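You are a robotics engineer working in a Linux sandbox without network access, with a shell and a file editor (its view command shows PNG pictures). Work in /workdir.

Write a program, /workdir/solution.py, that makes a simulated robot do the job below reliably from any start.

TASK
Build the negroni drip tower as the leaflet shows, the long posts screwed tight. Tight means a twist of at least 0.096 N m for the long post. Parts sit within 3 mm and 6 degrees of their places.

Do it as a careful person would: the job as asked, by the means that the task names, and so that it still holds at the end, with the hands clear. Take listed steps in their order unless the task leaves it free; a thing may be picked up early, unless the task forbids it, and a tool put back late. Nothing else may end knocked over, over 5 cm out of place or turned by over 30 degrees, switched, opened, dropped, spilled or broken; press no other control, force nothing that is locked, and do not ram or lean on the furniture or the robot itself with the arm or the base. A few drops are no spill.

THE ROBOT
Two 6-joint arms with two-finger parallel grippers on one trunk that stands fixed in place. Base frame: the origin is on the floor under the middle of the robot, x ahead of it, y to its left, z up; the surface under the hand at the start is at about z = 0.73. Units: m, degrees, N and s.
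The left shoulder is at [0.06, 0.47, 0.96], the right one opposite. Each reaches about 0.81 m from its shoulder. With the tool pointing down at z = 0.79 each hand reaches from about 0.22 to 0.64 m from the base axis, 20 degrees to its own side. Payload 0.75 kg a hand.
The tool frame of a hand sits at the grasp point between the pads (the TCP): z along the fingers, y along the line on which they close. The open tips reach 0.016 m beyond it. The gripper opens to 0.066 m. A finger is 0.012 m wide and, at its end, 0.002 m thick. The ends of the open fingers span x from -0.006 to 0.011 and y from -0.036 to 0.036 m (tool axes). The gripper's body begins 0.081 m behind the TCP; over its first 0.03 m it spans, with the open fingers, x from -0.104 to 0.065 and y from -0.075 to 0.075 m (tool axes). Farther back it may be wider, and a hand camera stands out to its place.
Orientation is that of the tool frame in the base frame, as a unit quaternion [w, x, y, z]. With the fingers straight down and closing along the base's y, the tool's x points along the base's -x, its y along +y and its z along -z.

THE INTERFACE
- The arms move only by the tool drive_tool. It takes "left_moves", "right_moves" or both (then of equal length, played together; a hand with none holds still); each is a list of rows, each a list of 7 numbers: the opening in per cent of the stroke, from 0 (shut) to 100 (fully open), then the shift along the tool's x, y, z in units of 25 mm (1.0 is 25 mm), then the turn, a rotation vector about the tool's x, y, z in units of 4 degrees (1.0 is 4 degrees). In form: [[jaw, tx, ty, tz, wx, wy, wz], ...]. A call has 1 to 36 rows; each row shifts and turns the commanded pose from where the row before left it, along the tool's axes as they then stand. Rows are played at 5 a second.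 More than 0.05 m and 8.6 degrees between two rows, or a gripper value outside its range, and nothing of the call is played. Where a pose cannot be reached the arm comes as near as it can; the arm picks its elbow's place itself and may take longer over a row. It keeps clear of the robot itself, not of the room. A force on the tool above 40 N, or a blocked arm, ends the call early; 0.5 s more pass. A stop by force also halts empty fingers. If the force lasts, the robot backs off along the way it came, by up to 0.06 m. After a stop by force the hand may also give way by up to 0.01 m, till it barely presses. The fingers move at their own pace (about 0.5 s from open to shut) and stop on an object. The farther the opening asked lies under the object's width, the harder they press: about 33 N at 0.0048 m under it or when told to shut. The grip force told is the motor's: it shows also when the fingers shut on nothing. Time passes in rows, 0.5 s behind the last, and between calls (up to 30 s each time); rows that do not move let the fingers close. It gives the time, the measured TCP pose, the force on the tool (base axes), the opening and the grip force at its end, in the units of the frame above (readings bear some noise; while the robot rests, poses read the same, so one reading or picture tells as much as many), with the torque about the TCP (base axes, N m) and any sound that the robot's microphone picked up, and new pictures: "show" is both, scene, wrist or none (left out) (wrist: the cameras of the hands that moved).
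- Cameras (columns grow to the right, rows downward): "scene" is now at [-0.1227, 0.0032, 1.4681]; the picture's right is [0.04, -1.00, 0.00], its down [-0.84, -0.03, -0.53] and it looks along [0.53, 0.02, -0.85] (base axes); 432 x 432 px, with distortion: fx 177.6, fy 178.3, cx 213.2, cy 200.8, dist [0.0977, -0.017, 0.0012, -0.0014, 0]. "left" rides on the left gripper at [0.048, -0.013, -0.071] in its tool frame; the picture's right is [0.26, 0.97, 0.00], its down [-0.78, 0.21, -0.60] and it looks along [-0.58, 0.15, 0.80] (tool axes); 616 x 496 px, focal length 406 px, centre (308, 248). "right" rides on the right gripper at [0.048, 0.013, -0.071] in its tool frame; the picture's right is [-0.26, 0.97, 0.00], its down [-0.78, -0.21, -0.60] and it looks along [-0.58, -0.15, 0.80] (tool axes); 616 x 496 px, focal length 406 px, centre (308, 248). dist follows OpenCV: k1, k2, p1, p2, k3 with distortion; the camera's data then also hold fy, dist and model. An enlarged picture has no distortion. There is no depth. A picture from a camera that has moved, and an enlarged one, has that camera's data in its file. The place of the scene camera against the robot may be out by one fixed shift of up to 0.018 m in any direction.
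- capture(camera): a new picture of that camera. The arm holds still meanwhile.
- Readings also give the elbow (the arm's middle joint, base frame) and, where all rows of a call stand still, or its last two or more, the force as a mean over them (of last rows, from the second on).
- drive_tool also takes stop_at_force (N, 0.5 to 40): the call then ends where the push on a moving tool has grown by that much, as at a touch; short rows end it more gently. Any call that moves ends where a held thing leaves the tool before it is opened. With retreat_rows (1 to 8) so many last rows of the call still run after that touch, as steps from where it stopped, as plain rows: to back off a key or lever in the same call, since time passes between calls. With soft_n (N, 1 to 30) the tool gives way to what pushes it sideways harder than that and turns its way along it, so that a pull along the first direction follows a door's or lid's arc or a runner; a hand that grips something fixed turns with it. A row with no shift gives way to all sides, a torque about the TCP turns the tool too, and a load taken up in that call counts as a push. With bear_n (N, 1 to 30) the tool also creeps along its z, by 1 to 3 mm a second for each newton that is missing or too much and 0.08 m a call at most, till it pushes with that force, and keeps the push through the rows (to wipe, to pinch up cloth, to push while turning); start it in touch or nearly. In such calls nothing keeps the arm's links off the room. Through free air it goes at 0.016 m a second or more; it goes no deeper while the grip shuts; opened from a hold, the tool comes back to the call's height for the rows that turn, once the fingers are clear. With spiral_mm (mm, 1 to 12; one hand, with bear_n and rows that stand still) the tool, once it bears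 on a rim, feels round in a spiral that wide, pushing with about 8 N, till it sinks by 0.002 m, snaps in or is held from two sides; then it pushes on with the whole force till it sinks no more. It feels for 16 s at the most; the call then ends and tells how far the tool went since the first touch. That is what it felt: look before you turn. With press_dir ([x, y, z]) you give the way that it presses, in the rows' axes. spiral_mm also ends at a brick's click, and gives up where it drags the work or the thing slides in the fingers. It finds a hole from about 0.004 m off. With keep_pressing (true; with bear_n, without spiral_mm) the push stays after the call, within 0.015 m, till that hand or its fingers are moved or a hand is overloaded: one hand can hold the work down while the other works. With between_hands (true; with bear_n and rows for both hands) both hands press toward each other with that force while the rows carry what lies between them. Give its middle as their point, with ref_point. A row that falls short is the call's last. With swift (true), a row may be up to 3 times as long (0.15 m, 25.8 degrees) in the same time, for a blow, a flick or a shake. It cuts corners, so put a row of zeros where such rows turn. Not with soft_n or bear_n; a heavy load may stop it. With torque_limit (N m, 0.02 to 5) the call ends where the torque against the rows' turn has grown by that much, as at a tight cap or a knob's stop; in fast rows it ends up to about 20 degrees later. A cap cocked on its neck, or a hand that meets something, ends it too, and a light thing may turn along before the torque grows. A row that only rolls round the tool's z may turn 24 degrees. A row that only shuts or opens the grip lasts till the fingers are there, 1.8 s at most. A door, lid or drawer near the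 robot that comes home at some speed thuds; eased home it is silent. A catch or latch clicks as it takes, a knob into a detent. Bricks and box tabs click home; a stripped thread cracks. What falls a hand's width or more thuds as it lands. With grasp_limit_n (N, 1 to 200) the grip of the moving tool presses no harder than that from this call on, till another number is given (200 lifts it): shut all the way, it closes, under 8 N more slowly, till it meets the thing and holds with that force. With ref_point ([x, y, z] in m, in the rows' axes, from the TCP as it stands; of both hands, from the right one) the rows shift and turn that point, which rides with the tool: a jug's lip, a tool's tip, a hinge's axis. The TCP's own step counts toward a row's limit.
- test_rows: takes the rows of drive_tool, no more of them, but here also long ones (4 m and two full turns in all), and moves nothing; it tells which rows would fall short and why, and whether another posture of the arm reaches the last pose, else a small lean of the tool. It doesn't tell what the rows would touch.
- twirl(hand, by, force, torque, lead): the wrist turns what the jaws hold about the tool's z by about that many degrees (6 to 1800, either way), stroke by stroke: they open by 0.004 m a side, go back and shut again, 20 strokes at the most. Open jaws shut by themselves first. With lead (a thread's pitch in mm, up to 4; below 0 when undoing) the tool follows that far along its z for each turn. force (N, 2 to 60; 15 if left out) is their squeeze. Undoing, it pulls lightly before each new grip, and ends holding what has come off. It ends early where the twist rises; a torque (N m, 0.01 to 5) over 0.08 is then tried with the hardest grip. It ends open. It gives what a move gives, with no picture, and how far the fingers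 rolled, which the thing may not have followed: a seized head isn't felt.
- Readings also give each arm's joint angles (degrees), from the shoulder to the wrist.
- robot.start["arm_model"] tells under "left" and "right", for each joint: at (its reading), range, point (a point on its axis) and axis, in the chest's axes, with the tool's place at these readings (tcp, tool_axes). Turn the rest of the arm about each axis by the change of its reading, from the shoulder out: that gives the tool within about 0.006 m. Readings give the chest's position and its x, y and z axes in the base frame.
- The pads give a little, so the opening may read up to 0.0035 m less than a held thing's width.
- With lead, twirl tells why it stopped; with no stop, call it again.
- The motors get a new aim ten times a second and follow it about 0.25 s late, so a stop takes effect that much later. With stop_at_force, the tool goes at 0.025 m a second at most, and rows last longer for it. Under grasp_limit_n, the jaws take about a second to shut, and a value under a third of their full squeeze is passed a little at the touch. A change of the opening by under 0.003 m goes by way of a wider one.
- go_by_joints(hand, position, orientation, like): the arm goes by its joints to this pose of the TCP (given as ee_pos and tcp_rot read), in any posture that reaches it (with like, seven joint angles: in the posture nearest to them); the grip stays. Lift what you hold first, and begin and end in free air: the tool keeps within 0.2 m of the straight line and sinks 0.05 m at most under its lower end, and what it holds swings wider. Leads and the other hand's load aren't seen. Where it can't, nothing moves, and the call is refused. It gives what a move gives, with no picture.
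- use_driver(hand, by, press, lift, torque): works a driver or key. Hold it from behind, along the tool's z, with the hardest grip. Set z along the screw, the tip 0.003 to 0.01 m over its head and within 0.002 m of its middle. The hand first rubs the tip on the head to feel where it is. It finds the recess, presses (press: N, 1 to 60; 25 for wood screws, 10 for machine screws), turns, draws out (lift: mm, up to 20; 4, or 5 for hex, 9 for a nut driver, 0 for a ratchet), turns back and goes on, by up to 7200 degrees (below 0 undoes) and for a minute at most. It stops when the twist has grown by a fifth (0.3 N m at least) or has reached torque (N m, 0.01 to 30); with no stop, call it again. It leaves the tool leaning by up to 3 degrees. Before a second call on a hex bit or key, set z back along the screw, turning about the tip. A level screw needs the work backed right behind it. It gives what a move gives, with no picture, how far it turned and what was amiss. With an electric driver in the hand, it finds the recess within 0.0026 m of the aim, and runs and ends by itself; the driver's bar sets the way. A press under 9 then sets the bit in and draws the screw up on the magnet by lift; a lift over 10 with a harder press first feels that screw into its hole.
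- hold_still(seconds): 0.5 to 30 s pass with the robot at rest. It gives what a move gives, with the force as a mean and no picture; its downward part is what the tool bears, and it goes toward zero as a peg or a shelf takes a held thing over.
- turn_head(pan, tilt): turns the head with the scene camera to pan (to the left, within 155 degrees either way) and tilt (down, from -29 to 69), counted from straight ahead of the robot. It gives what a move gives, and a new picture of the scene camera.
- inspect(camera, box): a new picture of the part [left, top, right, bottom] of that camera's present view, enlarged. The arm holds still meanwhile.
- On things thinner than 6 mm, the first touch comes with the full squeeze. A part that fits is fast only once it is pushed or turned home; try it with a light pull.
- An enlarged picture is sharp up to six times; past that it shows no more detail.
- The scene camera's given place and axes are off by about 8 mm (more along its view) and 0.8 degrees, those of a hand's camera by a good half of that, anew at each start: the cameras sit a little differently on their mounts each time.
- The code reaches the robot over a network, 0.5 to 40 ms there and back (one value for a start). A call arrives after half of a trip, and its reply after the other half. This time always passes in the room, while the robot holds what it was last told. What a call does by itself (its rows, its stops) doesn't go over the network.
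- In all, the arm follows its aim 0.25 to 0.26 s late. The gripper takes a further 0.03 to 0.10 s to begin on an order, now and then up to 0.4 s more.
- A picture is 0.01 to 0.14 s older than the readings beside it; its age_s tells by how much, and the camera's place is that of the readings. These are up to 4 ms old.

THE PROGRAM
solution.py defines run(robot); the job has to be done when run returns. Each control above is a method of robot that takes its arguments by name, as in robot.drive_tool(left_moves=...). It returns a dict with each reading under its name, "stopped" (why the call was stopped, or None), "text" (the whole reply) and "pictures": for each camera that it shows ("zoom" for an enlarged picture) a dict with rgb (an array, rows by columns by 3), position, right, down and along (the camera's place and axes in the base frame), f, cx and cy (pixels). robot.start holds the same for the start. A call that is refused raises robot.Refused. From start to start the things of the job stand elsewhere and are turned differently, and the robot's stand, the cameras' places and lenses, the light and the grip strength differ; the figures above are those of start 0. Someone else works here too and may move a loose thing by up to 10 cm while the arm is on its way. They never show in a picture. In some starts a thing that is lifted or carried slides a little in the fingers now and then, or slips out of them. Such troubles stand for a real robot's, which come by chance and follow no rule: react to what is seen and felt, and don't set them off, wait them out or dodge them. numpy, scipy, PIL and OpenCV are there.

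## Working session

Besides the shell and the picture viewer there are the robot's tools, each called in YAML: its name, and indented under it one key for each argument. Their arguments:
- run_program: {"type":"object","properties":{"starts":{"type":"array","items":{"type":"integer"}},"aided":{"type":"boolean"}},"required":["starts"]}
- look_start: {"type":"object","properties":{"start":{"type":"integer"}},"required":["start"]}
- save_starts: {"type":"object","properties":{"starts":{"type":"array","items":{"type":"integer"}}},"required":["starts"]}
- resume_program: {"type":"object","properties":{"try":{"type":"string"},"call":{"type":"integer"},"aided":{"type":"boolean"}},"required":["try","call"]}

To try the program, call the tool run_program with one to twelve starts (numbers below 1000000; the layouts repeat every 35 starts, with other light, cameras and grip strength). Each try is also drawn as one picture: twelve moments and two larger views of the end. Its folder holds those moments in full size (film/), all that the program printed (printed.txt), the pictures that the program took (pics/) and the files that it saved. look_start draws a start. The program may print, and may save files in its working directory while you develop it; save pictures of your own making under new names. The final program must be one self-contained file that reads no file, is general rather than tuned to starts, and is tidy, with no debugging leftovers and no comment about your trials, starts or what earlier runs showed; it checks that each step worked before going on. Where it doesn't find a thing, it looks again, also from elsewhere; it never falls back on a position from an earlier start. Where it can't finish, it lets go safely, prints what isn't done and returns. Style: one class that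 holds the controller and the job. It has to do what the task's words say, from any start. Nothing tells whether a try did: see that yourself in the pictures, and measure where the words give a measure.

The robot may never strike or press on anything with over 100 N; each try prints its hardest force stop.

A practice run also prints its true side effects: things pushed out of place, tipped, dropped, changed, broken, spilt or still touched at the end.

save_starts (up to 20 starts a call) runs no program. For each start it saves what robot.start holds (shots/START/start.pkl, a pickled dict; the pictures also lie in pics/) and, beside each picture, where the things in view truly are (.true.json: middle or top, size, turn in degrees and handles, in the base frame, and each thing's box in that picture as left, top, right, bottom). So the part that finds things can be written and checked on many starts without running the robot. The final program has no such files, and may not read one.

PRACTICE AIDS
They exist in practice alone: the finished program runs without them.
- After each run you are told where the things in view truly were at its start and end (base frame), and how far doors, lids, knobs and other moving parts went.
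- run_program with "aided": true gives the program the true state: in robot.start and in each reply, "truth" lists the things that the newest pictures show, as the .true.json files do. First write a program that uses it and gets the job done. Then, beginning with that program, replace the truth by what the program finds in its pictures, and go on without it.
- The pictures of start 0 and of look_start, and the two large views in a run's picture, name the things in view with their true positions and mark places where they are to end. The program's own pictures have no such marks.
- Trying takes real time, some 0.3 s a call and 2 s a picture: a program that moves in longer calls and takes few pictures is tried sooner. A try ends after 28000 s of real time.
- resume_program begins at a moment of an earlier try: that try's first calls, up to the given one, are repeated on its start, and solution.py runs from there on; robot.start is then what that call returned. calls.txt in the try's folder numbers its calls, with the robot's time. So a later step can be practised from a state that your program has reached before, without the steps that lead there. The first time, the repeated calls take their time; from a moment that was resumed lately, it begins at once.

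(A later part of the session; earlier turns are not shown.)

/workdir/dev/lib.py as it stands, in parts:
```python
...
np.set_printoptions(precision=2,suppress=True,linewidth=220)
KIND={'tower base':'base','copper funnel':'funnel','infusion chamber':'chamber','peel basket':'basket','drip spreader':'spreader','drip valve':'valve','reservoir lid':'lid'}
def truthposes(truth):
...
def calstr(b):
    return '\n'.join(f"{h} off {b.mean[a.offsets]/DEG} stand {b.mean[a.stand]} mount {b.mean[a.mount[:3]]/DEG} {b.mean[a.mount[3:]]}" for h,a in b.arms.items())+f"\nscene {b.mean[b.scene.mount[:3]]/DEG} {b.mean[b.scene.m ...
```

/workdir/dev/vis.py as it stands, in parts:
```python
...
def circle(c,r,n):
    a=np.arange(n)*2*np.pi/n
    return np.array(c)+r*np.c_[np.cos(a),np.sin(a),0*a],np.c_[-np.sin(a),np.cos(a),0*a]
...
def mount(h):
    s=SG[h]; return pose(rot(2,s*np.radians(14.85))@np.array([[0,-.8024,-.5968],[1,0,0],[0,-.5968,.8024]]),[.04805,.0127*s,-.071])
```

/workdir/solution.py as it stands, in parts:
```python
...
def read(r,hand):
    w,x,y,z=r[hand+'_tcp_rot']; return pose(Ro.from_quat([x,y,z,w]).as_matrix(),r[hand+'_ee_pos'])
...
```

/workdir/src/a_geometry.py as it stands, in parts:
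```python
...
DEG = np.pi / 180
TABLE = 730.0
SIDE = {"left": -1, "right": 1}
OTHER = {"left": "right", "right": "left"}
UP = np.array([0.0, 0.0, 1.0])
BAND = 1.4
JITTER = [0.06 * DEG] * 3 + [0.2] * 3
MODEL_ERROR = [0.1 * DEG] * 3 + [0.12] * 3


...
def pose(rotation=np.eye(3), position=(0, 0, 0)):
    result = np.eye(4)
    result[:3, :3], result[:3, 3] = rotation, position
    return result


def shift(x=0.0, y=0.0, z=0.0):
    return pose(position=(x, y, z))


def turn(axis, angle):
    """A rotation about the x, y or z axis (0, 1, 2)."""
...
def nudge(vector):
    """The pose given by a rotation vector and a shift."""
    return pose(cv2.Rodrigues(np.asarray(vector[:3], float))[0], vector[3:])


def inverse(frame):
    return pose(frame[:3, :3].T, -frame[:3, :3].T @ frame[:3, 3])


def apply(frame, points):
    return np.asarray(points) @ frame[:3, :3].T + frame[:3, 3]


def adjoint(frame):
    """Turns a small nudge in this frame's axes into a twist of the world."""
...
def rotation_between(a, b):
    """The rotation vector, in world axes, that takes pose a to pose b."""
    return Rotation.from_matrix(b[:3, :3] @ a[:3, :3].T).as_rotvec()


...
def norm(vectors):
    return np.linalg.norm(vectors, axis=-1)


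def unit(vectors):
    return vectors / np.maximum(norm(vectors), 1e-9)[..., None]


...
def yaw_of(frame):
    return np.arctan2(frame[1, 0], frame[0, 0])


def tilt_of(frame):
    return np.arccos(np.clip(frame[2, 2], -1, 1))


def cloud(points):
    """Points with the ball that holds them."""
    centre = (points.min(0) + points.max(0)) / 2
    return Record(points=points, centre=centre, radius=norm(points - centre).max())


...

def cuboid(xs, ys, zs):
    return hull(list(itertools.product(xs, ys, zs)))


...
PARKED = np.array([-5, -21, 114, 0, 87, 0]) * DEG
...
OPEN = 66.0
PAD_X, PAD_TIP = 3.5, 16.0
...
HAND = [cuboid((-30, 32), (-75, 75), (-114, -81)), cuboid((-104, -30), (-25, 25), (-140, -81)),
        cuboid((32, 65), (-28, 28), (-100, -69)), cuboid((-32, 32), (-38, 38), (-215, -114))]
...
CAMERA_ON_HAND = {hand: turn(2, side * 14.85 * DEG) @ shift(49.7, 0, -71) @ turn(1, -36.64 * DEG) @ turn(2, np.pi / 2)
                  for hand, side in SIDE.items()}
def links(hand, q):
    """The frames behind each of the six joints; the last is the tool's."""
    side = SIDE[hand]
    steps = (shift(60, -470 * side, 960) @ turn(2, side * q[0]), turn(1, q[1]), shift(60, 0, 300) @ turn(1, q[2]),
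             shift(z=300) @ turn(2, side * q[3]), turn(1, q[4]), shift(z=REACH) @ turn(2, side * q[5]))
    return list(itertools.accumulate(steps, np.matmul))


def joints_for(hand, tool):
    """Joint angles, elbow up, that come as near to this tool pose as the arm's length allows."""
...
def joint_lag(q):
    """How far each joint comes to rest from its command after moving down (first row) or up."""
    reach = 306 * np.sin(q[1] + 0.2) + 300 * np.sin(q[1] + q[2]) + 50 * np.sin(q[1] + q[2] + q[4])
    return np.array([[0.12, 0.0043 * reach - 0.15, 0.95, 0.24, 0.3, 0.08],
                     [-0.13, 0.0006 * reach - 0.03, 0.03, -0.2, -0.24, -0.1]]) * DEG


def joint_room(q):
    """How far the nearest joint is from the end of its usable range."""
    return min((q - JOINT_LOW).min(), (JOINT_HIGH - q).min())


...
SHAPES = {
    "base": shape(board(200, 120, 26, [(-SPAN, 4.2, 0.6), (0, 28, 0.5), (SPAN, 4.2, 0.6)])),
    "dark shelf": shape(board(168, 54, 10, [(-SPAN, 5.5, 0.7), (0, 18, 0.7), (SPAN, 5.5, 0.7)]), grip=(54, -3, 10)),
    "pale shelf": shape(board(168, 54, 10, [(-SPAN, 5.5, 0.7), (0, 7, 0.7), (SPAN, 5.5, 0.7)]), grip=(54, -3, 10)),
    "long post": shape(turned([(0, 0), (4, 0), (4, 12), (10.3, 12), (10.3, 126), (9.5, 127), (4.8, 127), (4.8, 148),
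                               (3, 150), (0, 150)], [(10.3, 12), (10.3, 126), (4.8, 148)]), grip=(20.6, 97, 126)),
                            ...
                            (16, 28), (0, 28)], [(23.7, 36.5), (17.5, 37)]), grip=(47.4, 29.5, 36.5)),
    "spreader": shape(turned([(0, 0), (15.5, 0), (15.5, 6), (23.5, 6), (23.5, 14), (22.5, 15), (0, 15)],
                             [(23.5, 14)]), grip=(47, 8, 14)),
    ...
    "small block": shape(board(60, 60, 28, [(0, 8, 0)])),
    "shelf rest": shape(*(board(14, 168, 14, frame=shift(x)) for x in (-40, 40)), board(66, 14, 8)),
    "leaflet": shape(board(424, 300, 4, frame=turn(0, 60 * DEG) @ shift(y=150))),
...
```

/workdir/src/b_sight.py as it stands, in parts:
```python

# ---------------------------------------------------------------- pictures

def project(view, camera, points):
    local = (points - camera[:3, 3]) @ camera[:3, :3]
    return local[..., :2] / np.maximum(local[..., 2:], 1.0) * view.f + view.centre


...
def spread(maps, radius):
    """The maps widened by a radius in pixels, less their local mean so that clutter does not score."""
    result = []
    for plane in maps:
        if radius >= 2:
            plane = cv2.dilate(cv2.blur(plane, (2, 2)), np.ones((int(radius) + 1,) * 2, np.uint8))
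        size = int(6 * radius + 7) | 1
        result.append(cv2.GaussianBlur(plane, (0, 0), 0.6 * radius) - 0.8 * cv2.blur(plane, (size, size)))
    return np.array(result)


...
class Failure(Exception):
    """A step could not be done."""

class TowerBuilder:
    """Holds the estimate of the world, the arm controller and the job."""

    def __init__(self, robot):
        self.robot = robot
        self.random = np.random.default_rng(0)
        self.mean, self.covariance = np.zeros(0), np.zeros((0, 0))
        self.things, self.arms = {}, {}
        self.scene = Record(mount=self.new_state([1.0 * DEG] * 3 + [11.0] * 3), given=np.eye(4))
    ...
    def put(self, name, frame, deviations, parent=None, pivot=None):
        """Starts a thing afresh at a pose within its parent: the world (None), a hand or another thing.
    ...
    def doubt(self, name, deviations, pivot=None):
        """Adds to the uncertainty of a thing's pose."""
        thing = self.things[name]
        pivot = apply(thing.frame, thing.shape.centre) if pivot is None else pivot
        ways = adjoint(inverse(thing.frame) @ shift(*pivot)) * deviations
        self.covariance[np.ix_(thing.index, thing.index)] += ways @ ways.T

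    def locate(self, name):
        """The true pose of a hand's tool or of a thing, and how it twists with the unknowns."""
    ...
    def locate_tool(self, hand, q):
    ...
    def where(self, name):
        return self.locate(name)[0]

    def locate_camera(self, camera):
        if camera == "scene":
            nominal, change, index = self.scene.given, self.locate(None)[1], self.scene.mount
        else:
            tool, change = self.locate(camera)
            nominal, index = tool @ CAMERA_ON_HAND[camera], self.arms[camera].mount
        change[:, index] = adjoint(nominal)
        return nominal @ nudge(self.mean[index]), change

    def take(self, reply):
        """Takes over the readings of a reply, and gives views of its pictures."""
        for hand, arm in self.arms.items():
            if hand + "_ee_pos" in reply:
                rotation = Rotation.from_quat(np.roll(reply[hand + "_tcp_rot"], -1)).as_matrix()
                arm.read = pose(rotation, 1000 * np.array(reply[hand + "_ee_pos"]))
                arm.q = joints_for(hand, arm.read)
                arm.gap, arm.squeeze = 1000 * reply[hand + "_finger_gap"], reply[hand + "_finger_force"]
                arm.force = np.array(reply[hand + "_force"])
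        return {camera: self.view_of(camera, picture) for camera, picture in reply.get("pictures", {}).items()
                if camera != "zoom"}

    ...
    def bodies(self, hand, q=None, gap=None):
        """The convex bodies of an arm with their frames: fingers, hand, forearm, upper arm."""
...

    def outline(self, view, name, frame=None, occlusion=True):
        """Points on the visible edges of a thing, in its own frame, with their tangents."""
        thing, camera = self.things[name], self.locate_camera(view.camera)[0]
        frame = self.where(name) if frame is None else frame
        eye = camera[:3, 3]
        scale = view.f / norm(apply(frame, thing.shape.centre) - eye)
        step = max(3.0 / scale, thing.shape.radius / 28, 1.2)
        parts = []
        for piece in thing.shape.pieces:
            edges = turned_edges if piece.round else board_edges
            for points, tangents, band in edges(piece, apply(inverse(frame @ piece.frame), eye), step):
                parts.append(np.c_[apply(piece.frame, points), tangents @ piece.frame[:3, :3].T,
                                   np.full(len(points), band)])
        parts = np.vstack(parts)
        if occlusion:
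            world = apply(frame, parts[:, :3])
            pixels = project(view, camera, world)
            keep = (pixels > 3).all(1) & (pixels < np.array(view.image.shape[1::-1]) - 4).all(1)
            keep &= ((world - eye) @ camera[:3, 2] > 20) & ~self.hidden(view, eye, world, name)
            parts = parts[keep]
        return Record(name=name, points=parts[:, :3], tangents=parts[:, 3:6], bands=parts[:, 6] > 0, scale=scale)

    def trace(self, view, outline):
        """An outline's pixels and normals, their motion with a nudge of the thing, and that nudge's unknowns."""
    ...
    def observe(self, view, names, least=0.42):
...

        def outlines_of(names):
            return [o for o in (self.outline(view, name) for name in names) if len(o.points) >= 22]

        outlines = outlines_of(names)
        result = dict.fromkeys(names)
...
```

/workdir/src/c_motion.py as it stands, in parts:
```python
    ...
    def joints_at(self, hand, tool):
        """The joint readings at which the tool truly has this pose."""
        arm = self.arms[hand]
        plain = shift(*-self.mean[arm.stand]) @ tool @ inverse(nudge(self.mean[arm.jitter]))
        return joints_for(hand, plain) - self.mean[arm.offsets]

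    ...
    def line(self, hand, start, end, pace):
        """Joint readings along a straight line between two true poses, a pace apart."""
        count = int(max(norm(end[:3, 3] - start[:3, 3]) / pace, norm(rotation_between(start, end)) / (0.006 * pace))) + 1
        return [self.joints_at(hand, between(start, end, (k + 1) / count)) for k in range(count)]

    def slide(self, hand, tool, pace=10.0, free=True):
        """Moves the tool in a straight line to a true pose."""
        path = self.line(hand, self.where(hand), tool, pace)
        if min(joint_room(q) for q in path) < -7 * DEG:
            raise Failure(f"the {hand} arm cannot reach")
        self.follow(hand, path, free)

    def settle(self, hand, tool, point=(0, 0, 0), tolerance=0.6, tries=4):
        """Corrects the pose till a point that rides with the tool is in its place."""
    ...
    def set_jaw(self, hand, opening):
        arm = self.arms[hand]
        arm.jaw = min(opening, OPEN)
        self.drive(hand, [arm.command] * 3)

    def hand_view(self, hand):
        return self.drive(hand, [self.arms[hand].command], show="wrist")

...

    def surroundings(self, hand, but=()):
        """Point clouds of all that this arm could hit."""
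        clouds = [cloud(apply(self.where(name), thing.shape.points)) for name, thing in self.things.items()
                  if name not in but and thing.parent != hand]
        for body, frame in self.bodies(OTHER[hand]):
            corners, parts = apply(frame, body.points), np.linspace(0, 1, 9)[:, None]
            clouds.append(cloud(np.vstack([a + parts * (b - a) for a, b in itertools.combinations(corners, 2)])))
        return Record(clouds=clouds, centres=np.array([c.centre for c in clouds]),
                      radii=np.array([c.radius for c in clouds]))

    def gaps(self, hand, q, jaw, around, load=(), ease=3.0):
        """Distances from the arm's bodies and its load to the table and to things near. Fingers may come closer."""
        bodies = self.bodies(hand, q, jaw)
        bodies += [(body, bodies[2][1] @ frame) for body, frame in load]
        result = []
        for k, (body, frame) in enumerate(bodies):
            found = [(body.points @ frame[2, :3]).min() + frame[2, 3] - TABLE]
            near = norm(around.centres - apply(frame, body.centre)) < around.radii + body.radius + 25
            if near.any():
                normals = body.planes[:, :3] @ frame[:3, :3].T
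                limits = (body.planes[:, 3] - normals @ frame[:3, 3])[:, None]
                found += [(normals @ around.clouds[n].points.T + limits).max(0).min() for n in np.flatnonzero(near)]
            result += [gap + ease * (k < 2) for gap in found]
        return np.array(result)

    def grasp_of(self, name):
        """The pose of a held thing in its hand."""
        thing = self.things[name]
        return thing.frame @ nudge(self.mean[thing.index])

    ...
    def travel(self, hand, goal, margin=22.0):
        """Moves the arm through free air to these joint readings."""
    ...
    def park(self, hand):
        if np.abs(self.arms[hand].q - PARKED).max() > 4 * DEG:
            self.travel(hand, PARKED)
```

```bash
cd /workdir && cat > src/d_hands.py <<'E'

    # ------------------------------------------------------------ planning grasps

    def opening_for(self, name):
        return min(self.things[name].shape.grip[0] + 15, OPEN)

    def grasps(self, name):
        """Yields a cost, a key shared by grasps that differ only by a turn about the thing's axis, and a tool pose."""
        thing = self.things[name]
        _, lowest, top = thing.shape.grip
        tilts = (0, 10, 20, 30, 40, 50, 60, 75, 90, 105, 120) if thing.shape.round else (0, 10, 20, 30, 40)
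        turns = np.arange(0, 360, 15 if thing.shape.round else 180) * DEG
        variants = [(0, 0)] if thing.shape.round else [(0, 0), (-22, 0), (22, 0), (0, 5)]
        for tilt, (along, higher) in itertools.product(sorted({*tilts, *(-t for t in tilts)}), variants):
            cos, corner = max(np.cos(tilt * DEG), 0), 5 * abs(np.sin(tilt * DEG))
            floor = lowest + higher
            depth = np.clip((top - 2 - floor - corner) / max(cos, 0.6), 4, 12 if cos > 0.5 else 7)
            height = min(floor + depth * cos + corner, top - 1) if cos > 0.4 else (floor + top) / 2
            pad = shift(0 if thing.kind == "long post" else -PAD_X, 0, depth - PAD_TIP)
            for angle in turns:
                yield ((tilt / 28) ** 2 + (tilt > 0) + abs(along) / 12 + higher, (tilt, along, higher),
                       turn(2, angle) @ shift(along, 0, height) @ turn(1, np.pi + tilt * DEG) @ pad)

    def strain(self, hand, tool, rise):
        """How awkward it is to work at this tool pose, lift from it and draw back; with the joint readings."""
        readings = []
        for frame in (tool, shift(z=rise) @ tool, tool @ shift(z=-BACK)):
            readings.append(self.joints_at(hand, frame))
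            if joint_room(readings[-1]) < 0 or np.abs(readings[-1] - readings[0]).max() > 50 * DEG:
                return np.inf, None
        q = readings[0] / DEG
        tight = max(0, 22 - min(joint_room(reading) for reading in readings) / DEG)
        return (tight / 11) ** 2 + (max(0, 60 - q[2]) / 20) ** 2 + (q[3] / 50) ** 2 + (q[5] / 130) ** 2, readings

    def crowding(self, hand, readings, jaw, around):
        gaps = [self.gaps(hand, q, jaw, around) for q in readings]
        if min(gap.min() for gap in gaps) < 4:
            return np.inf
        return sum(np.square(np.maximum(16 - gap, 0)).sum() for gap in gaps) / 70

    def plan_place(self, hand, name, grasp, goal, around):
        """The cost of the easiest of a goal's poses for a thing held so, and that pose."""
        options = [(*self.strain(hand, frame @ grasp, goal.depth + HOVER), frame) for frame in goal.frames]
        best = np.inf, None
        for cost, readings, frame in sorted(options, key=lambda option: option[0]):
            if cost >= best[0]:
                break
            cost += self.crowding(hand, readings, self.opening_for(name), around)
            if cost < best[0]:
                best = cost, frame
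        return best

    def plan_move(self, name, start, goal, most_tilt=180):
        """The best hand and grasp to take a thing from a pose to a goal; None where there is none."""
        thing, jaw = self.things[name], self.opening_for(name)
        own = surround([cloud(thing.shape.points)])
        options, best, placings = [], None, {}
        for hand, (cost, key, grasp) in itertools.product(SIDE, self.grasps(name)):
            tool = start @ grasp
            if abs(key[0]) <= most_tilt and abs(tool[2, 1]) < 0.35 and tool[2, 2] < -0.2:
                strain, readings = self.strain(hand, tool, LIFT)
                options.append((cost + strain + 10 * abs(tool[2, 1]), hand, key, grasp, readings))
        around = {hand: self.surroundings(hand, but=[name], parked=True) for hand in SIDE}
        for cost, hand, key, grasp, readings in sorted(options, key=lambda option: option[0]):
            if cost >= (best.cost if best else np.inf):
                break
            if (hand, key) not in placings or len(goal.frames) <= 2:
                placings[hand, key] = self.plan_place(hand, name, grasp, goal, around[hand])[0]
                if min(body_gaps(body, grasp, own)[0] for body in HAND) < 4:
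                    placings[hand, key] = np.inf
            cost += placings[hand, key]
            if cost < (best.cost if best else np.inf):
                cost += self.crowding(hand, readings, jaw, around[hand])
                if cost < (best.cost if best else np.inf):
                    best = Record(cost=cost, hand=hand, grasp=grasp)
        return best

    # ------------------------------------------------------------ looking

    def study(self, view, names):
        """Fits these things to a view, and then the others that it shows. Gives the support of all."""
        support = self.observe(view, names)
        return self.observe(view, [name for name in self.things if name not in names]) | support

    def calibrate(self, hand, count=5):
        """Looks at the boards from the places that tell most about the errors of the arm and its camera."""
        arm, around = self.arms[hand], self.surroundings(hand)
        boards = [name for name, thing in self.things.items() if not thing.shape.round and thing.kind != "leaflet"]
        for _ in range(count):
            options = []
            for _ in range(1500):
                name = self.random.choice(["base", *(n for n in boards if n != "shelf rest")])
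                frame, change = self.locate(name)
                centre = frame @ shift(z=self.things[name].shape.height)
                bearing, lean, roll, distance = self.random.uniform((0, 0, 0, 200), (2 * np.pi, 55 * DEG, 2 * np.pi, 340))
                camera = centre @ turn(2, bearing) @ turn(1, np.pi - lean) @ turn(2, roll) @ shift(z=-distance)
                q = self.joints_at(hand, camera @ turn(0, -13 * DEG) @ inverse(CAMERA_ON_HAND[hand]))
                if joint_room(q) > 4 * DEG and abs(q[3]) < 70 * DEG:
                    rows = adjoint(inverse(centre)) @ (change - self.locate_camera(hand, q)[1])
                    rows /= np.array([0.4 * DEG] * 3 + [0.7] * 3)[:, None]
                    gain = np.linalg.slogdet(np.eye(6) + rows @ self.covariance @ rows.T)[1]
                    options.append((gain - np.abs(q - arm.q).max() / 3 + (name == "base"), q))
            for _, q in sorted(options, key=lambda option: -option[0]):
                if self.gaps(hand, q, OPEN, around).min() > 65 and links(hand, q)[-1][0, 3] > 170:
                    self.travel(hand, q, margin=55)
                    self.study(self.hand_view(hand), boards)
                    break

    # ------------------------------------------------------------ picking and placing

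    def pick(self, name, hand, grasp):
        """Looks at a thing from close by, grips it and lifts it."""
        arm, thing = self.arms[hand], self.things[name]
        self.park(OTHER[hand])
        arm.jaw = self.opening_for(name)
        self.travel(hand, self.joints_at(hand, self.where(name) @ grasp @ shift(z=-BACK)))
        self.doubt(name, [0, 0, 0 if thing.shape.round else 0.5 * DEG, 1.5, 1.5, 0])
        support = self.study(self.hand_view(hand), [name])[name]
        if support is not None and support < 0.42:
            raise Missing(name)
        tool = self.where(name) @ grasp
        self.slide(hand, tool @ shift(z=-0.6 * BACK))
        self.slide(hand, tool, pace=8)
        self.settle(hand, tool, tolerance=0.9, tries=3)
        self.grip(name, hand)
        self.slide(hand, shift(z=LIFT) @ self.where(hand), pace=7, free=False)

    def grip(self, name, hand):
        """Shuts the fingers on a thing, which they centre and square between them."""
        arm, thing = self.arms[hand], self.things[name]
        self.set_jaw(hand, 0)
        if not -5 < arm.gap - thing.shape.grip[0] < 2.5:
            self.set_jaw(hand, self.opening_for(name))
            raise Missing(name)
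        frame, across = inverse(self.where(hand)) @ self.where(name), np.array([0.0, 1.0, 0.0])
        pad = apply(inverse(frame), (PAD_X, 0, 8))
        touch = pad * ((0, 0, 1) if thing.shape.round else (1, 0, 1))
        side = unit(frame[1, :3] * (1, 1, 0)) if thing.shape.round else across * np.sign(frame[1, 1])
        squared = nudge([*np.cross(frame[:3, :3] @ side, across), 0, 0, 0]) @ frame
        squared[:3, 3] += apply(frame, touch) * (1, 0, 1) - apply(squared, touch)
        self.put(name, squared, IN_HAND, hand, pivot=(PAD_X, 0, 8))
        arm.held = name

    def release(self, hand, parent=None, frame=None):
        """Opens the fingers and draws the hand back. The thing is taken to rest in its parent at this pose."""
        arm, name = self.arms[hand], self.arms[hand].held
        frame = inverse(self.where(parent)) @ self.where(name) if frame is None else frame
        self.put(name, frame, [0.4 * DEG, 0.4 * DEG, 2 * DEG, 0.6, 0.6, 0.4], parent)
        arm.held = None
        self.set_jaw(hand, self.opening_for(name))
        self.slide(hand, self.where(hand) @ shift(z=-BACK), pace=8, free=False)

    def tool_for(self, name, frame):
        """The tool pose that brings a held thing to this pose."""
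        return frame @ inverse(self.grasp_of(name))

    def hover(self, name, goal):
        """Carries a held thing to just above its goal. Gives the pose it is to get, within the goal's parent."""
        hand = self.things[name].parent
        self.observe(self.hand_view(hand), [name])
        cost, frame = self.plan_place(hand, name, inverse(self.grasp_of(name)), goal, self.surroundings(hand))
        if frame is None:
            raise Failure(f"the {name} cannot be set down as it is held")
        seat = inverse(self.where(goal.parent)) @ frame
        self.travel(hand, self.joints_at(hand, shift(z=goal.depth + HOVER) @ self.tool_for(name, frame)))
        return seat

    def lower(self, name, goal, seat):
        """Lines a held thing up over its seat by sight and lets it down. Gives how much too high it stays."""
        hand = self.things[name].parent
        tip = self.grasp_of(name)[:3, 3]
        group = [name] + [n for n, thing in self.things.items() if goal.parent and goal.parent in (n, thing.parent)]

        def tool(height):
            return self.tool_for(name, self.where(goal.parent) @ shift(z=height) @ seat)

        self.observe(self.hand_view(hand), group)
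        self.slide(hand, tool(goal.depth + 9), pace=6)
        self.observe(self.hand_view(hand), group)
        self.slide(hand, tool(goal.depth + 4), pace=4)
        self.settle(hand, tool(goal.depth + 3), tip)
        for height in sorted({max(goal.depth - 6, -3), -3}, reverse=True):
            self.follow(hand, self.line(hand, tool(self.height_over(name, goal, seat)), tool(height), 3), free=False)
            if self.height_over(name, goal, seat) > max(height + 3, 1.5):
                break
        return self.height_over(name, goal, seat)

    def height_over(self, name, goal, seat):
        return self.where(name)[2, 3] - (self.where(goal.parent) @ seat)[2, 3]
E
python3 - <<'E'
s=open('/workdir/src/a_geometry.py').read()
s=s.replace('def cuboid(','''def surround(clouds):
    return Record(clouds=clouds, centres=np.array([c.centre for c in clouds]), radii=np.array([c.radius for c in clouds]))


def body_gaps(body, frame, around):
    """Distances from a convex body at this pose to the clouds near it; the first is the least."""
    near = norm(around.centres - apply(frame, body.centre)) < around.radii + body.radius + 60
    normals = body.planes[:, :3] @ frame[:3, :3].T
    limits = (body.planes[:, 3] - normals @ frame[:3, 3])[:, None]
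    return sorted((normals @ around.clouds[n].points.T + limits).max(0).min() for n in np.flatnonzero(near)) or [99.0]


def cuboid(''')
s=s.replace('BAND = 1.4\n','BAND = 1.4\nBACK, LIFT, HOVER = 58.0, 36.0, 22.0\nIN_HAND = [0.3 * DEG, 1.0 * DEG, 0.3 * DEG, 0.8, 0.25, 0.8]\n')
open('/workdir/src/a_geometry.py','w').write(s)
s=open('/workdir/src/c_motion.py').read()
old=s[s.index("            found = [(body.points"):s.index("        return np.array(result)")]
s=s.replace(old,'''            over_table = (body.points @ frame[2, :3]).min() + frame[2, 3] - TABLE
            result += [gap + ease * (k < 2) for gap in (over_table, *body_gaps(body, frame, around))]
''')
s=s.replace("def surroundings(self, hand, but=()):","def surroundings(self, hand, but=(), parked=False):")
s=s.replace("self.bodies(OTHER[hand]):","self.bodies(OTHER[hand], PARKED if parked else None):")
old=s[s.index("        return Record(clouds=clouds"):s.index("    def gaps(")]
s=s.replace(old,"        return surround(clouds)\n\n")
open('/workdir/src/c_motion.py','w').write(s)
s=open('/workdir/src/b_sight.py').read()
s=s.replace("def locate_camera(self, camera):","def locate_camera(self, camera, q=None):")
s=s.replace("tool, change = self.locate(camera)\n","tool, change = self.locate_tool(camera, self.arms[camera].q if q is None else q)\n")
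s=s.replace('''class TowerBuilder:''','''class Missing(Failure):
    """A thing is not where it was thought to be."""


class TowerBuilder:''')
s=s.replace('''        def outlines_of(names):
            return [o for o in (self.outline(view, name) for name in names) if len(o.points) >= 22]
''','''        def outlines_of(names):
            outlines = (self.outline(view, name) for name in names if self.in_view(view, name))
            return [outline for outline in outlines if len(outline.points) >= 22]
''')
s=s.replace('''    def outline(self''','''    def in_view(self, view, name):
        shape = self.things[name].shape
        camera = self.locate_camera(view.camera)[0]
        local = apply(inverse(camera) @ self.where(name), shape.points[::7])
        pixels = project(view, np.eye(4), local)
        return ((pixels > 0) & (pixels < view.image.shape[1::-1]) & (local[:, 2:] > 20)).all(1).sum() > 2

    def outline(self''')
open('/workdir/src/b_sight.py','w').write(s)
E
cat > dev/hooks.py <<'E'


# ======== dev hooks
import pickle,time,traceback,os
np.set_printoptions(precision=2,suppress=True,linewidth=220)
KIND={'tower base':'base','copper funnel':'funnel','infusion chamber':'chamber','peel basket':'basket','drip spreader':'spreader','drip valve':'valve','reservoir lid':'lid'}
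LOG=open('log.txt','w')
def say(*a):
    print(*a,file=LOG,flush=True)
class Spy:
    def __init__(s,r): s.r=r;s.start=r.start;s.Refused=r.Refused;s.n=0;s.last=r.start;s.truth={}
    def __getattr__(s,k):
        f=getattr(s.r,k)
        def g(**kw):
            s.n+=1;rep=f(**kw);s.last=rep
            if rep.get('stopped') or k in('twirl',) or 'sound' in rep or 'heard' in rep['text'] or 'spiral_mm' in kw: say('  call',s.n,k,'|',' | '.join(l for l in rep['text'].split('\n') if not l.startswith(('left_','right_','chest','head','time_s')))[:600])
            for t in rep.get('truth') or (): s.truth[t['name'],round(t['centre'][1]*10)]=t
            return rep
        return g
def draw(b,view,names,gamma=.7,zoom=1):
    im=cv2.resize((255*(view.rgb/255.)**gamma).astype(np.uint8),None,fx=zoom,fy=zoom,interpolation=cv2.INTER_CUBIC)
    for n in names:
        o=b.outline(view,n)
        if len(o.points)==0: continue
        for u,bd in zip(b.trace(view,o).pixels,o.bands): cv2.circle(im,tuple(((u+.5)*zoom*16-8).astype(int)),11,(255,0,255) if bd else (0,255,255),-1,cv2.LINE_AA,4)
    return im
def calstr(b):
    return '\n'.join(f"{h} off {b.mean[a.offsets]/DEG} stand {b.mean[a.stand]} mount {b.mean[a.mount[:3]]/DEG} {b.mean[a.mount[3:]]}" for h,a in b.arms.items())+f"\nscene {b.mean[b.scene.mount[:3]]/DEG} {b.mean[b.scene.mount[3:]]}"
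def ps(T): return f"[{T[0,3]:.1f} {T[1,3]:.1f} {T[2,3]:.1f} y{yaw_of(T)/DEG:.0f} t{tilt_of(T)/DEG:.1f}]"
def snapshot(b,tag):
    os.makedirs('st',exist_ok=True)
    d={k:v for k,v in b.__dict__.items() if k not in('robot','things')}
    d['things']={n:Record(**{k:v for k,v in t.__dict__.items() if k!='shape'}) for n,t in b.things.items()}
    pickle.dump(d,open(f'st/{b.robot.n:04d}_{tag}.pkl','wb'))
def restore(b,path):
    d=pickle.load(open(path,'rb'));b.__dict__.update(d)
    for t in b.things.values(): t.shape=SHAPES[t.kind]
class Dev(TowerBuilder):
    depth=0
    def observe(s,view,names,*a,**k):
        old={n:s.where(n) for n in names};pre=(s.mean.copy(),s.covariance.copy())
        r=super().observe(view,names,*a,**k);seen=[n for n in r if r[n] is not None]
        if seen:
            os.makedirs('ov',exist_ok=True);view.k=getattr(view,'k',0)+1;view.seen=getattr(view,'seen',[])+seen
            cv2.imwrite(f'ov/{s.robot.n:04d}.jpg',draw(s,view,view.seen)[...,::-1])
            say('  see',s.robot.n,view.camera,' '.join(f"{n.replace(' ','')[:10]}:{r[n]:.2f}/{norm(s.where(n)[:3,3]-old[n][:3,3]):.1f}" for n in seen))
        return r
    def follow(s,hand,path,free=True):
        super().follow(hand,path,free);a=s.arms[hand];T=links(hand,path[-1])[-1]
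        say('  go',s.robot.n,hand[0],len(path),'q',np.round(path[-1]/DEG).astype(int),'err',a.read[:3,3]-T[:3,3],'%.2f'%(norm(rotation_between(a.read,T))/DEG),'F',a.force,'gap %.1f'%a.gap)
def traced(name,snap=False):
    f=getattr(TowerBuilder,name)
    def g(s,*a,**k):
        if snap: snapshot(s,name)
        t=time.process_time();say(f'{name}{[x for x in a if isinstance(x,(str,int,float))]} call {s.robot.n} t={s.robot.last.get("time_s")}')
        try: r=f(s,*a,**k)
        except Failure as e: say(f' !{name}',type(e).__name__,e);raise
        if name=='plan_move': say(' plan',r and (round(r.cost,1),r.hand,round(180-tilt_of(r.grasp)/DEG)),'%.1fs'%(time.process_time()-t))
        elif isinstance(r,(float,bool,np.floating,np.bool_)): say(f' ={name}',r)
        return r
    setattr(Dev,name,g)
for _n in 'pick hover calibrate drag install screw_in survey'.split():
    if hasattr(TowerBuilder,_n): traced(_n,True)
for _n in 'plan_move lower release find_again relocate'.split():
    if hasattr(TowerBuilder,_n): traced(_n)
E
cat > dev/mk.sh <<'E'
#!/bin/bash
# usage: mk.sh main.py  -> solution.py with dev hooks
cd /workdir; cat src/[a-y]_*.py dev/hooks.py dev/$1 > solution.py; python3 -m py_compile solution.py
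E
chmod +x dev/mk.sh
cat > dev/x1.py <<'E'
def start0(b):
    T={'base':(473,101,730,-85),'short post 1':(631,309,752,0),'short post 2':(666,260,752,0),'finial 1':(610,-11,730,0),'finial 2':(343,152,730,0),'dark shelf':(347,346,744,-74),'pale shelf':(443,374,744,-74),'flask':(365,-161,730,0),'funnel':(337,87,730,0),'chamber':(458,-154,730,0),'basket':(343,-80,730,0),'spreader':(593,90,730,0),'valve':(316.6,-373.5,730,-4),'reservoir':(610,100,745,0),'lid':(469,-413,730,0),'long post 1':(562,406,740,0),'long post 2':(597,358,740,0),'rack':(614,333,730,-54.4),'long block':(540,-190,730,-90),'small block':(429.5,-280.5,730,-89),'shelf rest':(395,360,730,-74),'leaflet':(695,-196,730,-88.6)}
    for n,(x,y,z,a) in T.items(): b.put(n,shift(x,y,z)@turn(2,a*DEG),[0,0,1*DEG,1.5,1.5,0.2])
def spot(x,y): return Record(parent=None,depth=0,frames=[shift(x,y,TABLE)@turn(2,a*15*DEG) for a in range(24)])
def move(b,name,goal):
    p=b.plan_move(name,b.where(name),goal);b.pick(name,p.hand,p.grasp);seat=b.hover(name,goal);h=b.lower(name,goal,seat)
    say('  at',ps(b.where(name)),'goal',ps(b.where(goal.parent)@seat))
    b.release(p.hand,goal.parent,seat);b.study(b.hand_view(p.hand),[name]);say('  rests',ps(b.where(name)));return p.hand
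def run(robot):
    b=Dev(Spy(robot));start0(b)
    try:
        for h in('right','left'): b.park(h)
        for h in('right','left'): b.calibrate(h);b.park(h)
        say(calstr(b))
        move(b,'funnel',spot(300,-290));move(b,'finial 2',spot(380,-330));move(b,'basket',spot(320,-230))
    except Exception: say(traceback.format_exc());print(traceback.format_exc()[-600:])
    snapshot(b,'end')
E
dev/mk.sh x1.py
cat > dev/fake.py <<'E'
# kinematic stand-in for dry runs: python3 fake.py START
import sys,pickle,os,numpy as np
os.makedirs('/tmp/dry',exist_ok=True);os.chdir('/tmp/dry')
exec(open('/workdir/solution.py').read())
class R:
    class Refused(Exception): pass
    def __init__(s,k):
        s.start=pickle.load(open(f'/workdir/shots/{k}/start.pkl','rb'));s.T={};s.g={h:66 for h in SIDE};s.width=20
        for h in SIDE: s.T[h]=pose(Rotation.from_quat(np.roll(s.start[h+'_tcp_rot'],-1)).as_matrix(),1000*np.array(s.start[h+'_ee_pos']))
    def rep(s,pic=None):
        r=dict(stopped=None,text='',time_s=0)
        for h in SIDE:
            q=joints_for(h,s.T[h]);T=links(h,q+joint_lag(q).mean(0))[-1]
            r.update({h+'_ee_pos':T[:3,3]/1e3,h+'_tcp_rot':np.roll(Rotation.from_matrix(T[:3,:3]).as_quat(),1),h+'_finger_gap':s.g[h]/1e3,h+'_finger_force':0,h+'_force':[0,0,0]})
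            if pic==h: C=T@CAMERA_ON_HAND[h];r['pictures']={h:dict(rgb=np.zeros((496,616,3),np.uint8),right=C[:3,0],down=C[:3,1],along=C[:3,2],position=C[:3,3]/1e3,f=405.5,cx=308,cy=248)}
        return r
    def go_by_joints(s,hand,position,orientation,like): s.T[hand]=pose(Rotation.from_quat(np.roll(orientation,-1)).as_matrix(),1000*np.array(position));return s.rep()
    def drive_tool(s,show=None,**k):
        for h in SIDE:
            if h+'_moves' in k:
                for r in k[h+'_moves']:
                    r=np.array(r);assert norm(r[1:4])<2 and norm(r[4:])<2.15;s.T[h]=s.T[h]@nudge(np.r_[r[4:]*4*DEG,r[1:4]*25])
                    if r[0]>0: s.g[h]=r[0]*.66;s.width=min(s.g[h]-15,54) if r[0]<100 else 54
                    else: s.g[h]=s.width
                return s.rep(h if show else None)
Dev.observe=lambda s,v,names,*a,**k:dict.fromkeys(names,.9)
run(R(int(sys.argv[1])))
E
cd dev && time python3 fake.py 0; grep -v "  go" /tmp/dry/log.txt | head -60
```

```text
calibrate['right'] call 5 t=0
calibrate['left'] call 18 t=0
left off [0. 0. 0. 0. 0. 0.] stand [0. 0. 0.] mount [0. 0. 0.] [0. 0. 0.]
right off [0. 0. 0. 0. 0. 0.] stand [0. 0. 0.] mount [0. 0. 0.] [0. 0. 0.]
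scene [0. 0. 0.] [0. 0. 0.]
plan_move['funnel'] call 31 t=0
 plan (np.float64(3.6), 'right', 20) 0.1s
pick['funnel', 'right'] call 31 t=0
hover['funnel'] call 41 t=0
lower['funnel'] call 44 t=0
 =lower -2.9676592830752497
  at [300.0 -290.0 727.0 y-135 t0.0] goal [300.0 -290.0 730.0 y-135 t0.0]
release['right'] call 50 t=0
  rests [300.0 -290.0 730.0 y-135 t0.0]
plan_move['finial 2'] call 53 t=0
 plan (np.float64(14.0), 'right', 40) 0.3s
pick['finial 2', 'right'] call 53 t=0
hover['finial 2'] call 63 t=0
lower['finial 2'] call 66 t=0
 =lower -2.9322103117120832
  at [380.0 -330.0 727.1 y60 t0.0] goal [380.0 -330.0 730.0 y60 t0.0]
release['right'] call 71 t=0
  rests [380.0 -330.0 730.0 y60 t0.0]
plan_move['basket'] call 74 t=0
 plan (np.float64(0.0), 'right', 0) 0.1s
pick['basket', 'right'] call 74 t=0
hover['basket'] call 81 t=0
lower['basket'] call 84 t=0
 =lower -2.9717731011485284
  at [320.0 -230.0 727.0 y-15 t0.0] goal [320.0 -230.0 730.0 y-15 t0.0]
release['right'] call 90 t=0
  rests [320.0 -230.0 730.0 y-15 t0.0]
real	0m7.729s
user	0m6.520s
sys	0m0.328s
```

run_program:
  starts: [0]
  aided: true

```text
start 0: the program ran to its end; ended at 294 s after 108 calls; force stops 0; side effects: none; picture: runs/008_start0/film.png
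truly, at the start (base frame, m): tower base middle [0.473, 0.101, 0.743], turned -85.0 degrees; short post middle [0.631, 0.309, 0.801], turned -54.0 degrees; short post middle [0.666, 0.26, 0.801], turned -54.0 degrees; finial middle [0.61, -0.011, 0.743], turned -127.0 degrees; dark shelf middle [0.347, 0.346, 0.749], turned -74.0 degrees; pale shelf middle [0.443, 0.374, 0.749], turned -74.0 degrees; flask middle [0.365, -0.161, 0.763], turned -113.0 degrees; copper funnel middle [0.337, 0.087, 0.746], turned 45.0 degrees; infusion chamber middle [0.458, -0.154, 0.758], turned -106.0 degrees; peel basket middle [0.343, -0.08, 0.748], turned 8.0 degrees; drip spreader middle [0.593, 0.09, 0.738], turned -141.0 degrees; drip valve middle [0.317, -0.379, 0.751], turned 86.0 degrees; reservoir middle [0.61, 0.1, 0.775], turned -167.0 degrees; reservoir lid middle [0.469, -0.413, 0.743], turned 72.0 degrees; long post middle [0.562, 0.406, 0.815], turned 126.0 degrees; long post middle [0.597, 0.358, 0.815], turned 126.0 degrees
truly, at the end (base frame, m): tower base middle [0.473, 0.101, 0.743], turned -85.0 degrees; short post middle [0.631, 0.309, 0.801], turned -54.0 degrees; finial middle [0.381, -0.329, 0.743], turned 52.0 degrees; short post middle [0.666, 0.26, 0.801], turned -54.0 degrees; finial middle [0.61, -0.011, 0.743], turned -127.0 degrees; dark shelf middle [0.347, 0.346, 0.749], turned -74.0 degrees; pale shelf middle [0.443, 0.374, 0.749], turned -74.0 degrees; flask middle [0.365, -0.161, 0.763], turned -113.0 degrees; copper funnel middle [0.301, -0.289, 0.746], turned 120.0 degrees; infusion chamber middle [0.458, -0.154, 0.758], turned -106.0 degrees; peel basket middle [0.32, -0.228, 0.748], turned 0.0 degrees; drip spreader middle [0.593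, 0.09, 0.738], turned -141.0 degrees; drip valve middle [0.317, -0.379, 0.751], turned 86.0 degrees; reservoir middle [0.61, 0.1, 0.775], turned -167.0 degrees; reservoir lid middle [0.469, -0.413, 0.743], turned 72.0 degrees; long post middle [0.562, 0.406, 0.815], turned 126.0 degrees
```

```bash
cd /workdir; cat runs/008_start0/log.txt | cut -c1-230 | tail -n +28 | head -110
```

```text
  see 30 left base:0.78/0.1 darkshelf:0.77/0.0 paleshelf:0.84/0.3 rack:0.96/0.0 longblock:0.90/0.0 smallblock:0.81/0.0 shelfrest:0.58/0.1
  see 30 left shortpost1:0.95/0.8 shortpost2:0.92/0.3 finial1:0.55/0.2 finial2:0.64/0.1 flask:0.33/0.1 funnel:0.63/0.1 chamber:0.38/0.1 basket:0.57/0.1 valve:0.37/0.0 lid:0.71/0.2 longpost1:0.86/0.2 longpost2:0.98/0.3 leaflet:1.00
  go 32 l 42 q [ 34  12 121  53  23  -8] err [ 0.86 -1.56  1.23] 0.87 F [-3.3  3.7  3.2] gap 66.0
  see 33 left base:0.71/0.0 rack:0.98/0.1 longblock:0.89/0.0
  see 33 left shortpost1:0.96/0.2 shortpost2:0.89/0.1 finial1:0.42/0.1 spreader:0.85/0.1 reservoir:0.59/0.1 leaflet:0.52/0.6
  go 34 l 13 q [ 17   6 118  63  50  23] err [ 2.28  1.43 -0.44] 0.31 F [-0.9 -0.2 -4.2] gap 66.0
  see 35 left base:0.78/0.0 paleshelf:0.78/0.1 rack:0.91/0.0 longblock:0.81/0.0
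  see 35 left shortpost1:0.97/0.2 shortpost2:0.80/0.1 finial1:0.44/0.1 finial2:0.34/0.0 funnel:0.68/0.1 spreader:0.73/0.1 reservoir:0.53/0.0
  go 36 l 24 q [ -5 -21 114   0  87   0] err [-1.25  1.18 -0.78] 0.42 F [ 0.8  0.3 -4.7] gap 66.0
left off [ 0.91  0.19  0.16 -2.71 -0.49  0.42] stand [ 0.1  -1.3   1.97] mount [ 0.24 -0.09 -0.14] [2.08 2.46 5.41]
right off [-0.77 -0.15 -0.23  2.47  2.75 -1.92] stand [ 7.73 -1.54 -0.37] mount [-0.3   0.21  0.06] [-1.01  2.99  2.74]
scene [0. 0. 0.] [0. 0. 0.]
plan_move['funnel'] call 36 t=152.5
 plan (np.float64(3.4), 'right', 20) 0.2s
pick['funnel', 'right'] call 36 t=152.5
  go 38 r 49 q [66 46 67 -5 44  8] err [-0.19 -1.63 -0.11] 0.14 F [-3.6 -7.9  1.7] gap 46.0
  see 39 right funnel:0.88/0.2
  see 39 right base:0.85/0.0 shortpost1:0.92/0.0 shortpost2:0.91/0.1 finial2:0.78/0.0 paleshelf:0.87/0.0 longpost1:1.00/0.1 longpost2:1.00/0.0 rack:0.99/0.0 shelfrest:0.80/0.0
  go 40 r 3 q [66 50 65 -5 43  8] err [-0.22 -1.06 -1.57] 0.20 F [ -5.  -11.7   2.3] gap 46.0
  go 41 r 5 q [66 56 60 -5 42  8] err [ 2.98 -0.08  0.62] 0.47 F [ -5.4 -12.1   2.2] gap 46.0
  go 42 r 1 q [66 56 60 -5 42  8] err [ 1.98 -0.19 -0.14] 0.31 F [ 6.6 14.4 -5.2] gap 46.0
  go 43 r 1 q [66 56 60 -5 42  8] err [ 1.18 -0.69 -1.15] 0.31 F [ 7.6 15.1 -5.5] gap 46.0
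  go 44 r 1 q [66 56 60 -5 42  8] err [0.08 0.41 0.95] 0.18 F [ 3.2  7.  -5.9] gap 46.0
  go 46 r 6 q [66 52 59 -5 47  8] err [-1.18 -0.85 -2.59] 0.34 F [ 0.2 -1.1 -5.4] gap 29.2
hover['funnel'] call 46 t=174.0
  see 47 right funnel:0.97/0.7
  go 49 r 58 q [  27   17  130   25   41 -129] err [ 2.32 -0.23  1.87] 0.26 F [-5.6 -2.7  3. ] gap 29.2
lower['funnel'] call 49 t=187.8
  see 50 right funnel:0.43/0.0
  go 51 r 3 q [  27   20  130   26   38 -131] err [3.42 1.53 1.56] 0.69 F [2.7 0.7 3.9] gap 29.2
  see 52 right funnel:0.43/0.0
  go 53 r 2 q [  27   21  130   27   38 -132] err [1.59 0.47 0.14] 0.51 F [1.5 1.3 3.4] gap 29.2
  go 54 r 1 q [  27   21  130   27   37 -132] err [1.41 0.38 1.04] 0.33 F [-2.  -0.7  7.2] gap 29.2
  go 55 r 1 q [  27   21  130   27   37 -132] err [1.31 0.38 1.04] 0.36 F [ 0.3 -0.5  4.9] gap 29.2
  go 56 r 1 q [  27   21  130   27   37 -132] err [1.21 0.48 0.94] 0.31 F [-1.  -0.7 10.4] gap 29.2
  go 57 r 1 q [  27   21  130   27   37 -132] err [1.11 0.48 0.94] 0.41 F [ 3.  -0.3  9.6] gap 29.2
  go 58 r 3 q [  27   22  130   28   37 -133] err [1.21 0.92 5.21] 0.32 F [-1.3 -2.4 23.7] gap 29.2
 =lower 2.245446391285327
  at [301.2 -289.0 732.2 y75 t0.2] goal [300.0 -290.0 730.0 y75 t0.0]
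release['right'] call 58 t=197.1
  go 60 r 8 q [  23   14  127   21   48 -127] err [-1.88  0.11 -1.77] 0.34 F [-2.1  1.  -5.3] gap 46.1
  see 61 right funnel:0.90/0.7
  see 61 right flask:0.00/0.0
  rests [300.4 -289.4 730.0 y75 t0.1]
plan_move['finial 2'] call 61 t=201.5
 plan (np.float64(13.9), 'right', 40) 0.4s
pick['finial 2', 'right'] call 61 t=201.5
  go 63 r 48 q [ 64  49  74  20  17 -29] err [-4.71 -2.9  -8.46] 1.17 F [-4.5 -8.9  3.6] gap 33.1
  see 64 right finial2:0.77/0.8
  see 64 right darkshelf:0.86/0.0 paleshelf:0.85/0.0 longpost1:0.81/0.1 shelfrest:0.77/0.0
  go 65 r 3 q [ 64  54  68  19  18 -27] err [ 0.59 -1.27 -2.19] 0.65 F [ -6.  -11.5   4.1] gap 33.1
  go 66 r 5 q [ 65  62  57  16  20 -23] err [-0.22 -0.86 -2.04] 0.31 F [-4.  -7.6  4.2] gap 33.1
  go 67 r 1 q [ 65  62  57  16  20 -23] err [ 0.1  -0.28 -1.45] 0.19 F [ 2.2  6.1 -7. ] gap 33.1
  go 69 r 6 q [ 65  58  58  14  23 -21] err [-0.98 -0.89 -4.34] 0.30 F [ 7.3 13.  -6.8] gap 16.9
hover['finial 2'] call 69 t=221.5
  see 70 right finial2:0.98/1.6
  go 72 r 62 q [   5   34  114   40   59 -144] err [ 1.3   0.63 -0.03] 0.52 F [-6.3  0.   2.6] gap 16.6
lower['finial 2'] call 72 t=236.7
  see 73 right finial2:1.00/0.1
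  go 74 r 3 q [   5   36  113   41   57 -146] err [1.98 0.77 0.57] 0.45 F [-4.5  0.1  3.6] gap 16.6
  see 75 right finial2:0.96/0.1
  go 76 r 2 q [   5   37  113   41   57 -146] err [ 0.18  0.78 -0.22] 0.23 F [0.1 0.7 3.2] gap 16.6
  go 77 r 1 q [   5   37  113   41   57 -146] err [ 0.1  -0.92 -0.63] 0.47 F [0.8 0.2 1.6] gap 16.6
  go 78 r 1 q [   5   37  113   41   57 -146] err [ 0.5   0.18 -0.53] 0.34 F [2.5 0.2 2.3] gap 16.6
  go 79 r 1 q [   5   37  113   41   57 -146] err [ 0.3   0.18 -0.63] 0.57 F [-0.2  0.   1.1] gap 16.6
  go 80 r 2 q [   5   38  113   41   56 -147] err [1.01 0.81 3.24] 0.34 F [-7.5 -0.6 11.4] gap 16.6
 =lower 0.2921231550038783
  at [381.0 -329.2 730.3 y45 t0.2] goal [380.0 -330.0 730.0 y45 t0.0]
release['right'] call 80 t=244.6
  go 82 r 8 q [   0   33  109   35   65 -143] err [-1.24 -0.42 -2.92] 0.36 F [-1.3  1.1 -4.9] gap 32.6
  see 83 right finial2:0.99/1.4
  see 83 right flask:0.56/0.2 basket:0.42/0.1 valve:0.33/0.0 smallblock:0.81/0.3
  rests [380.1 -328.5 729.6 y45 t0.1]
plan_move['basket'] call 83 t=248.9
 plan (np.float64(0.0), 'right', 0) 0.1s
pick['basket', 'right'] call 83 t=248.9
  go 85 r 40 q [56 34 84 -2 59 -3] err [-1.64 -1.51 -2.23] 0.27 F [-4.3 -7.8  1.7] gap 62.6
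  see 86 right basket:0.72/0.6
  see 86 right base:0.81/0.0 flask:0.16/0.0 chamber:0.24/0.0 spreader:0.83/0.0 shelfrest:0.82/0.0
  go 87 r 3 q [56 36 85 -3 56 -3] err [-0.98 -1.   -0.8 ] 0.36 F [1.  1.2 3.2] gap 62.6
  go 88 r 5 q [56 40 86 -3 51 -3] err [-1.05 -1.59 -1.23] 0.69 F [-1.6 -2.   2.9] gap 62.6
  go 89 r 1 q [56 40 86 -2 51 -3] err [-0.33 -0.19 -1.72] 0.13 F [ 5.6  7.  -2.5] gap 62.6
  go 90 r 1 q [56 40 86 -2 51 -3] err [-0.63 -0.49 -1.82] 0.07 F [ 6.3  8.3 -5. ] gap 62.6
  go 91 r 1 q [56 40 86 -2 51 -3] err [ 0.07  0.21 -0.32] 0.12 F [-0.7 -1.9 -4.4] gap 62.6
  go 93 r 6 q [56 36 85 -3 56 -3] err [-0.63 -0.1  -1.67] 0.25 F [-1.   0.2 -6.2] gap 45.4
hover['basket'] call 93 t=268.9
  see 94 right basket:0.89/0.9
  go 96 r 48 q [ 45  20 119  -2  40   1] err [0.94 1.02 0.86] 0.43 F [1.2 1.1 2.6] gap 44.4
lower['basket'] call 96 t=280.8
  see 97 right basket:0.88/0.0
  go 98 r 3 q [ 45  22 119  -2  37   1] err [0.58 1.39 0.01] 0.45 F [0.8 1.5 3.3] gap 44.4
  see 99 right basket:0.82/0.0
  go 100 r 2 q [ 45  23 119  -2  37   1] err [-0.83 -0.25  0.29] 0.25 F [-1.   1.   3.5] gap 44.4
  go 101 r 1 q [ 45  23 119  -2  36   1] err [ 0.18 -0.76 -0.01] 0.15 F [1.2 0.9 2.7] gap 44.4
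  go 102 r 1 q [ 45  23 119  -2  36   1] err [ 0.58 -0.36 -0.11] 0.16 F [0.9 0.9 1.9] gap 44.4
  go 103 r 1 q [ 45  23 119  -2  36   1] err [-0.02 -0.96 -0.41] 0.15 F [-1.  -1.   2.3] gap 44.4
  go 104 r 1 q [ 45  23 119  -2  36   1] err [0.88 0.04 0.19] 0.38 F [-4.1 -4.6  1.2] gap 44.4
  go 105 r 3 q [ 45  24 119  -2  35   1] err [0.79 1.17 2.88] 0.74 F [-2.1 -2.1 10. ] gap 44.4
 =lower -0.25583256832680945
  at [321.2 -228.4 729.7 y-15 t0.7] goal [320.0 -230.0 730.0 y-15 t0.0]
release['right'] call 105 t=290.0
  go 107 r 8 q [ 45  15 118  -2  45   1] err [-2.44  0.14 -1.09] 0.37 F [ 0.  -0.6 -5.8] gap 62.4
  see 108 right basket:0.74/0.7
  see 108 right base:0.85/0.0 finial2:0.20/0.0 flask:0.40/0.1 chamber:0.62/0.1 longblock:0.85/0.1 smallblock:0.29/0.0
  rests [319.9 -229.3 729.7 y-15 t0.3]
```

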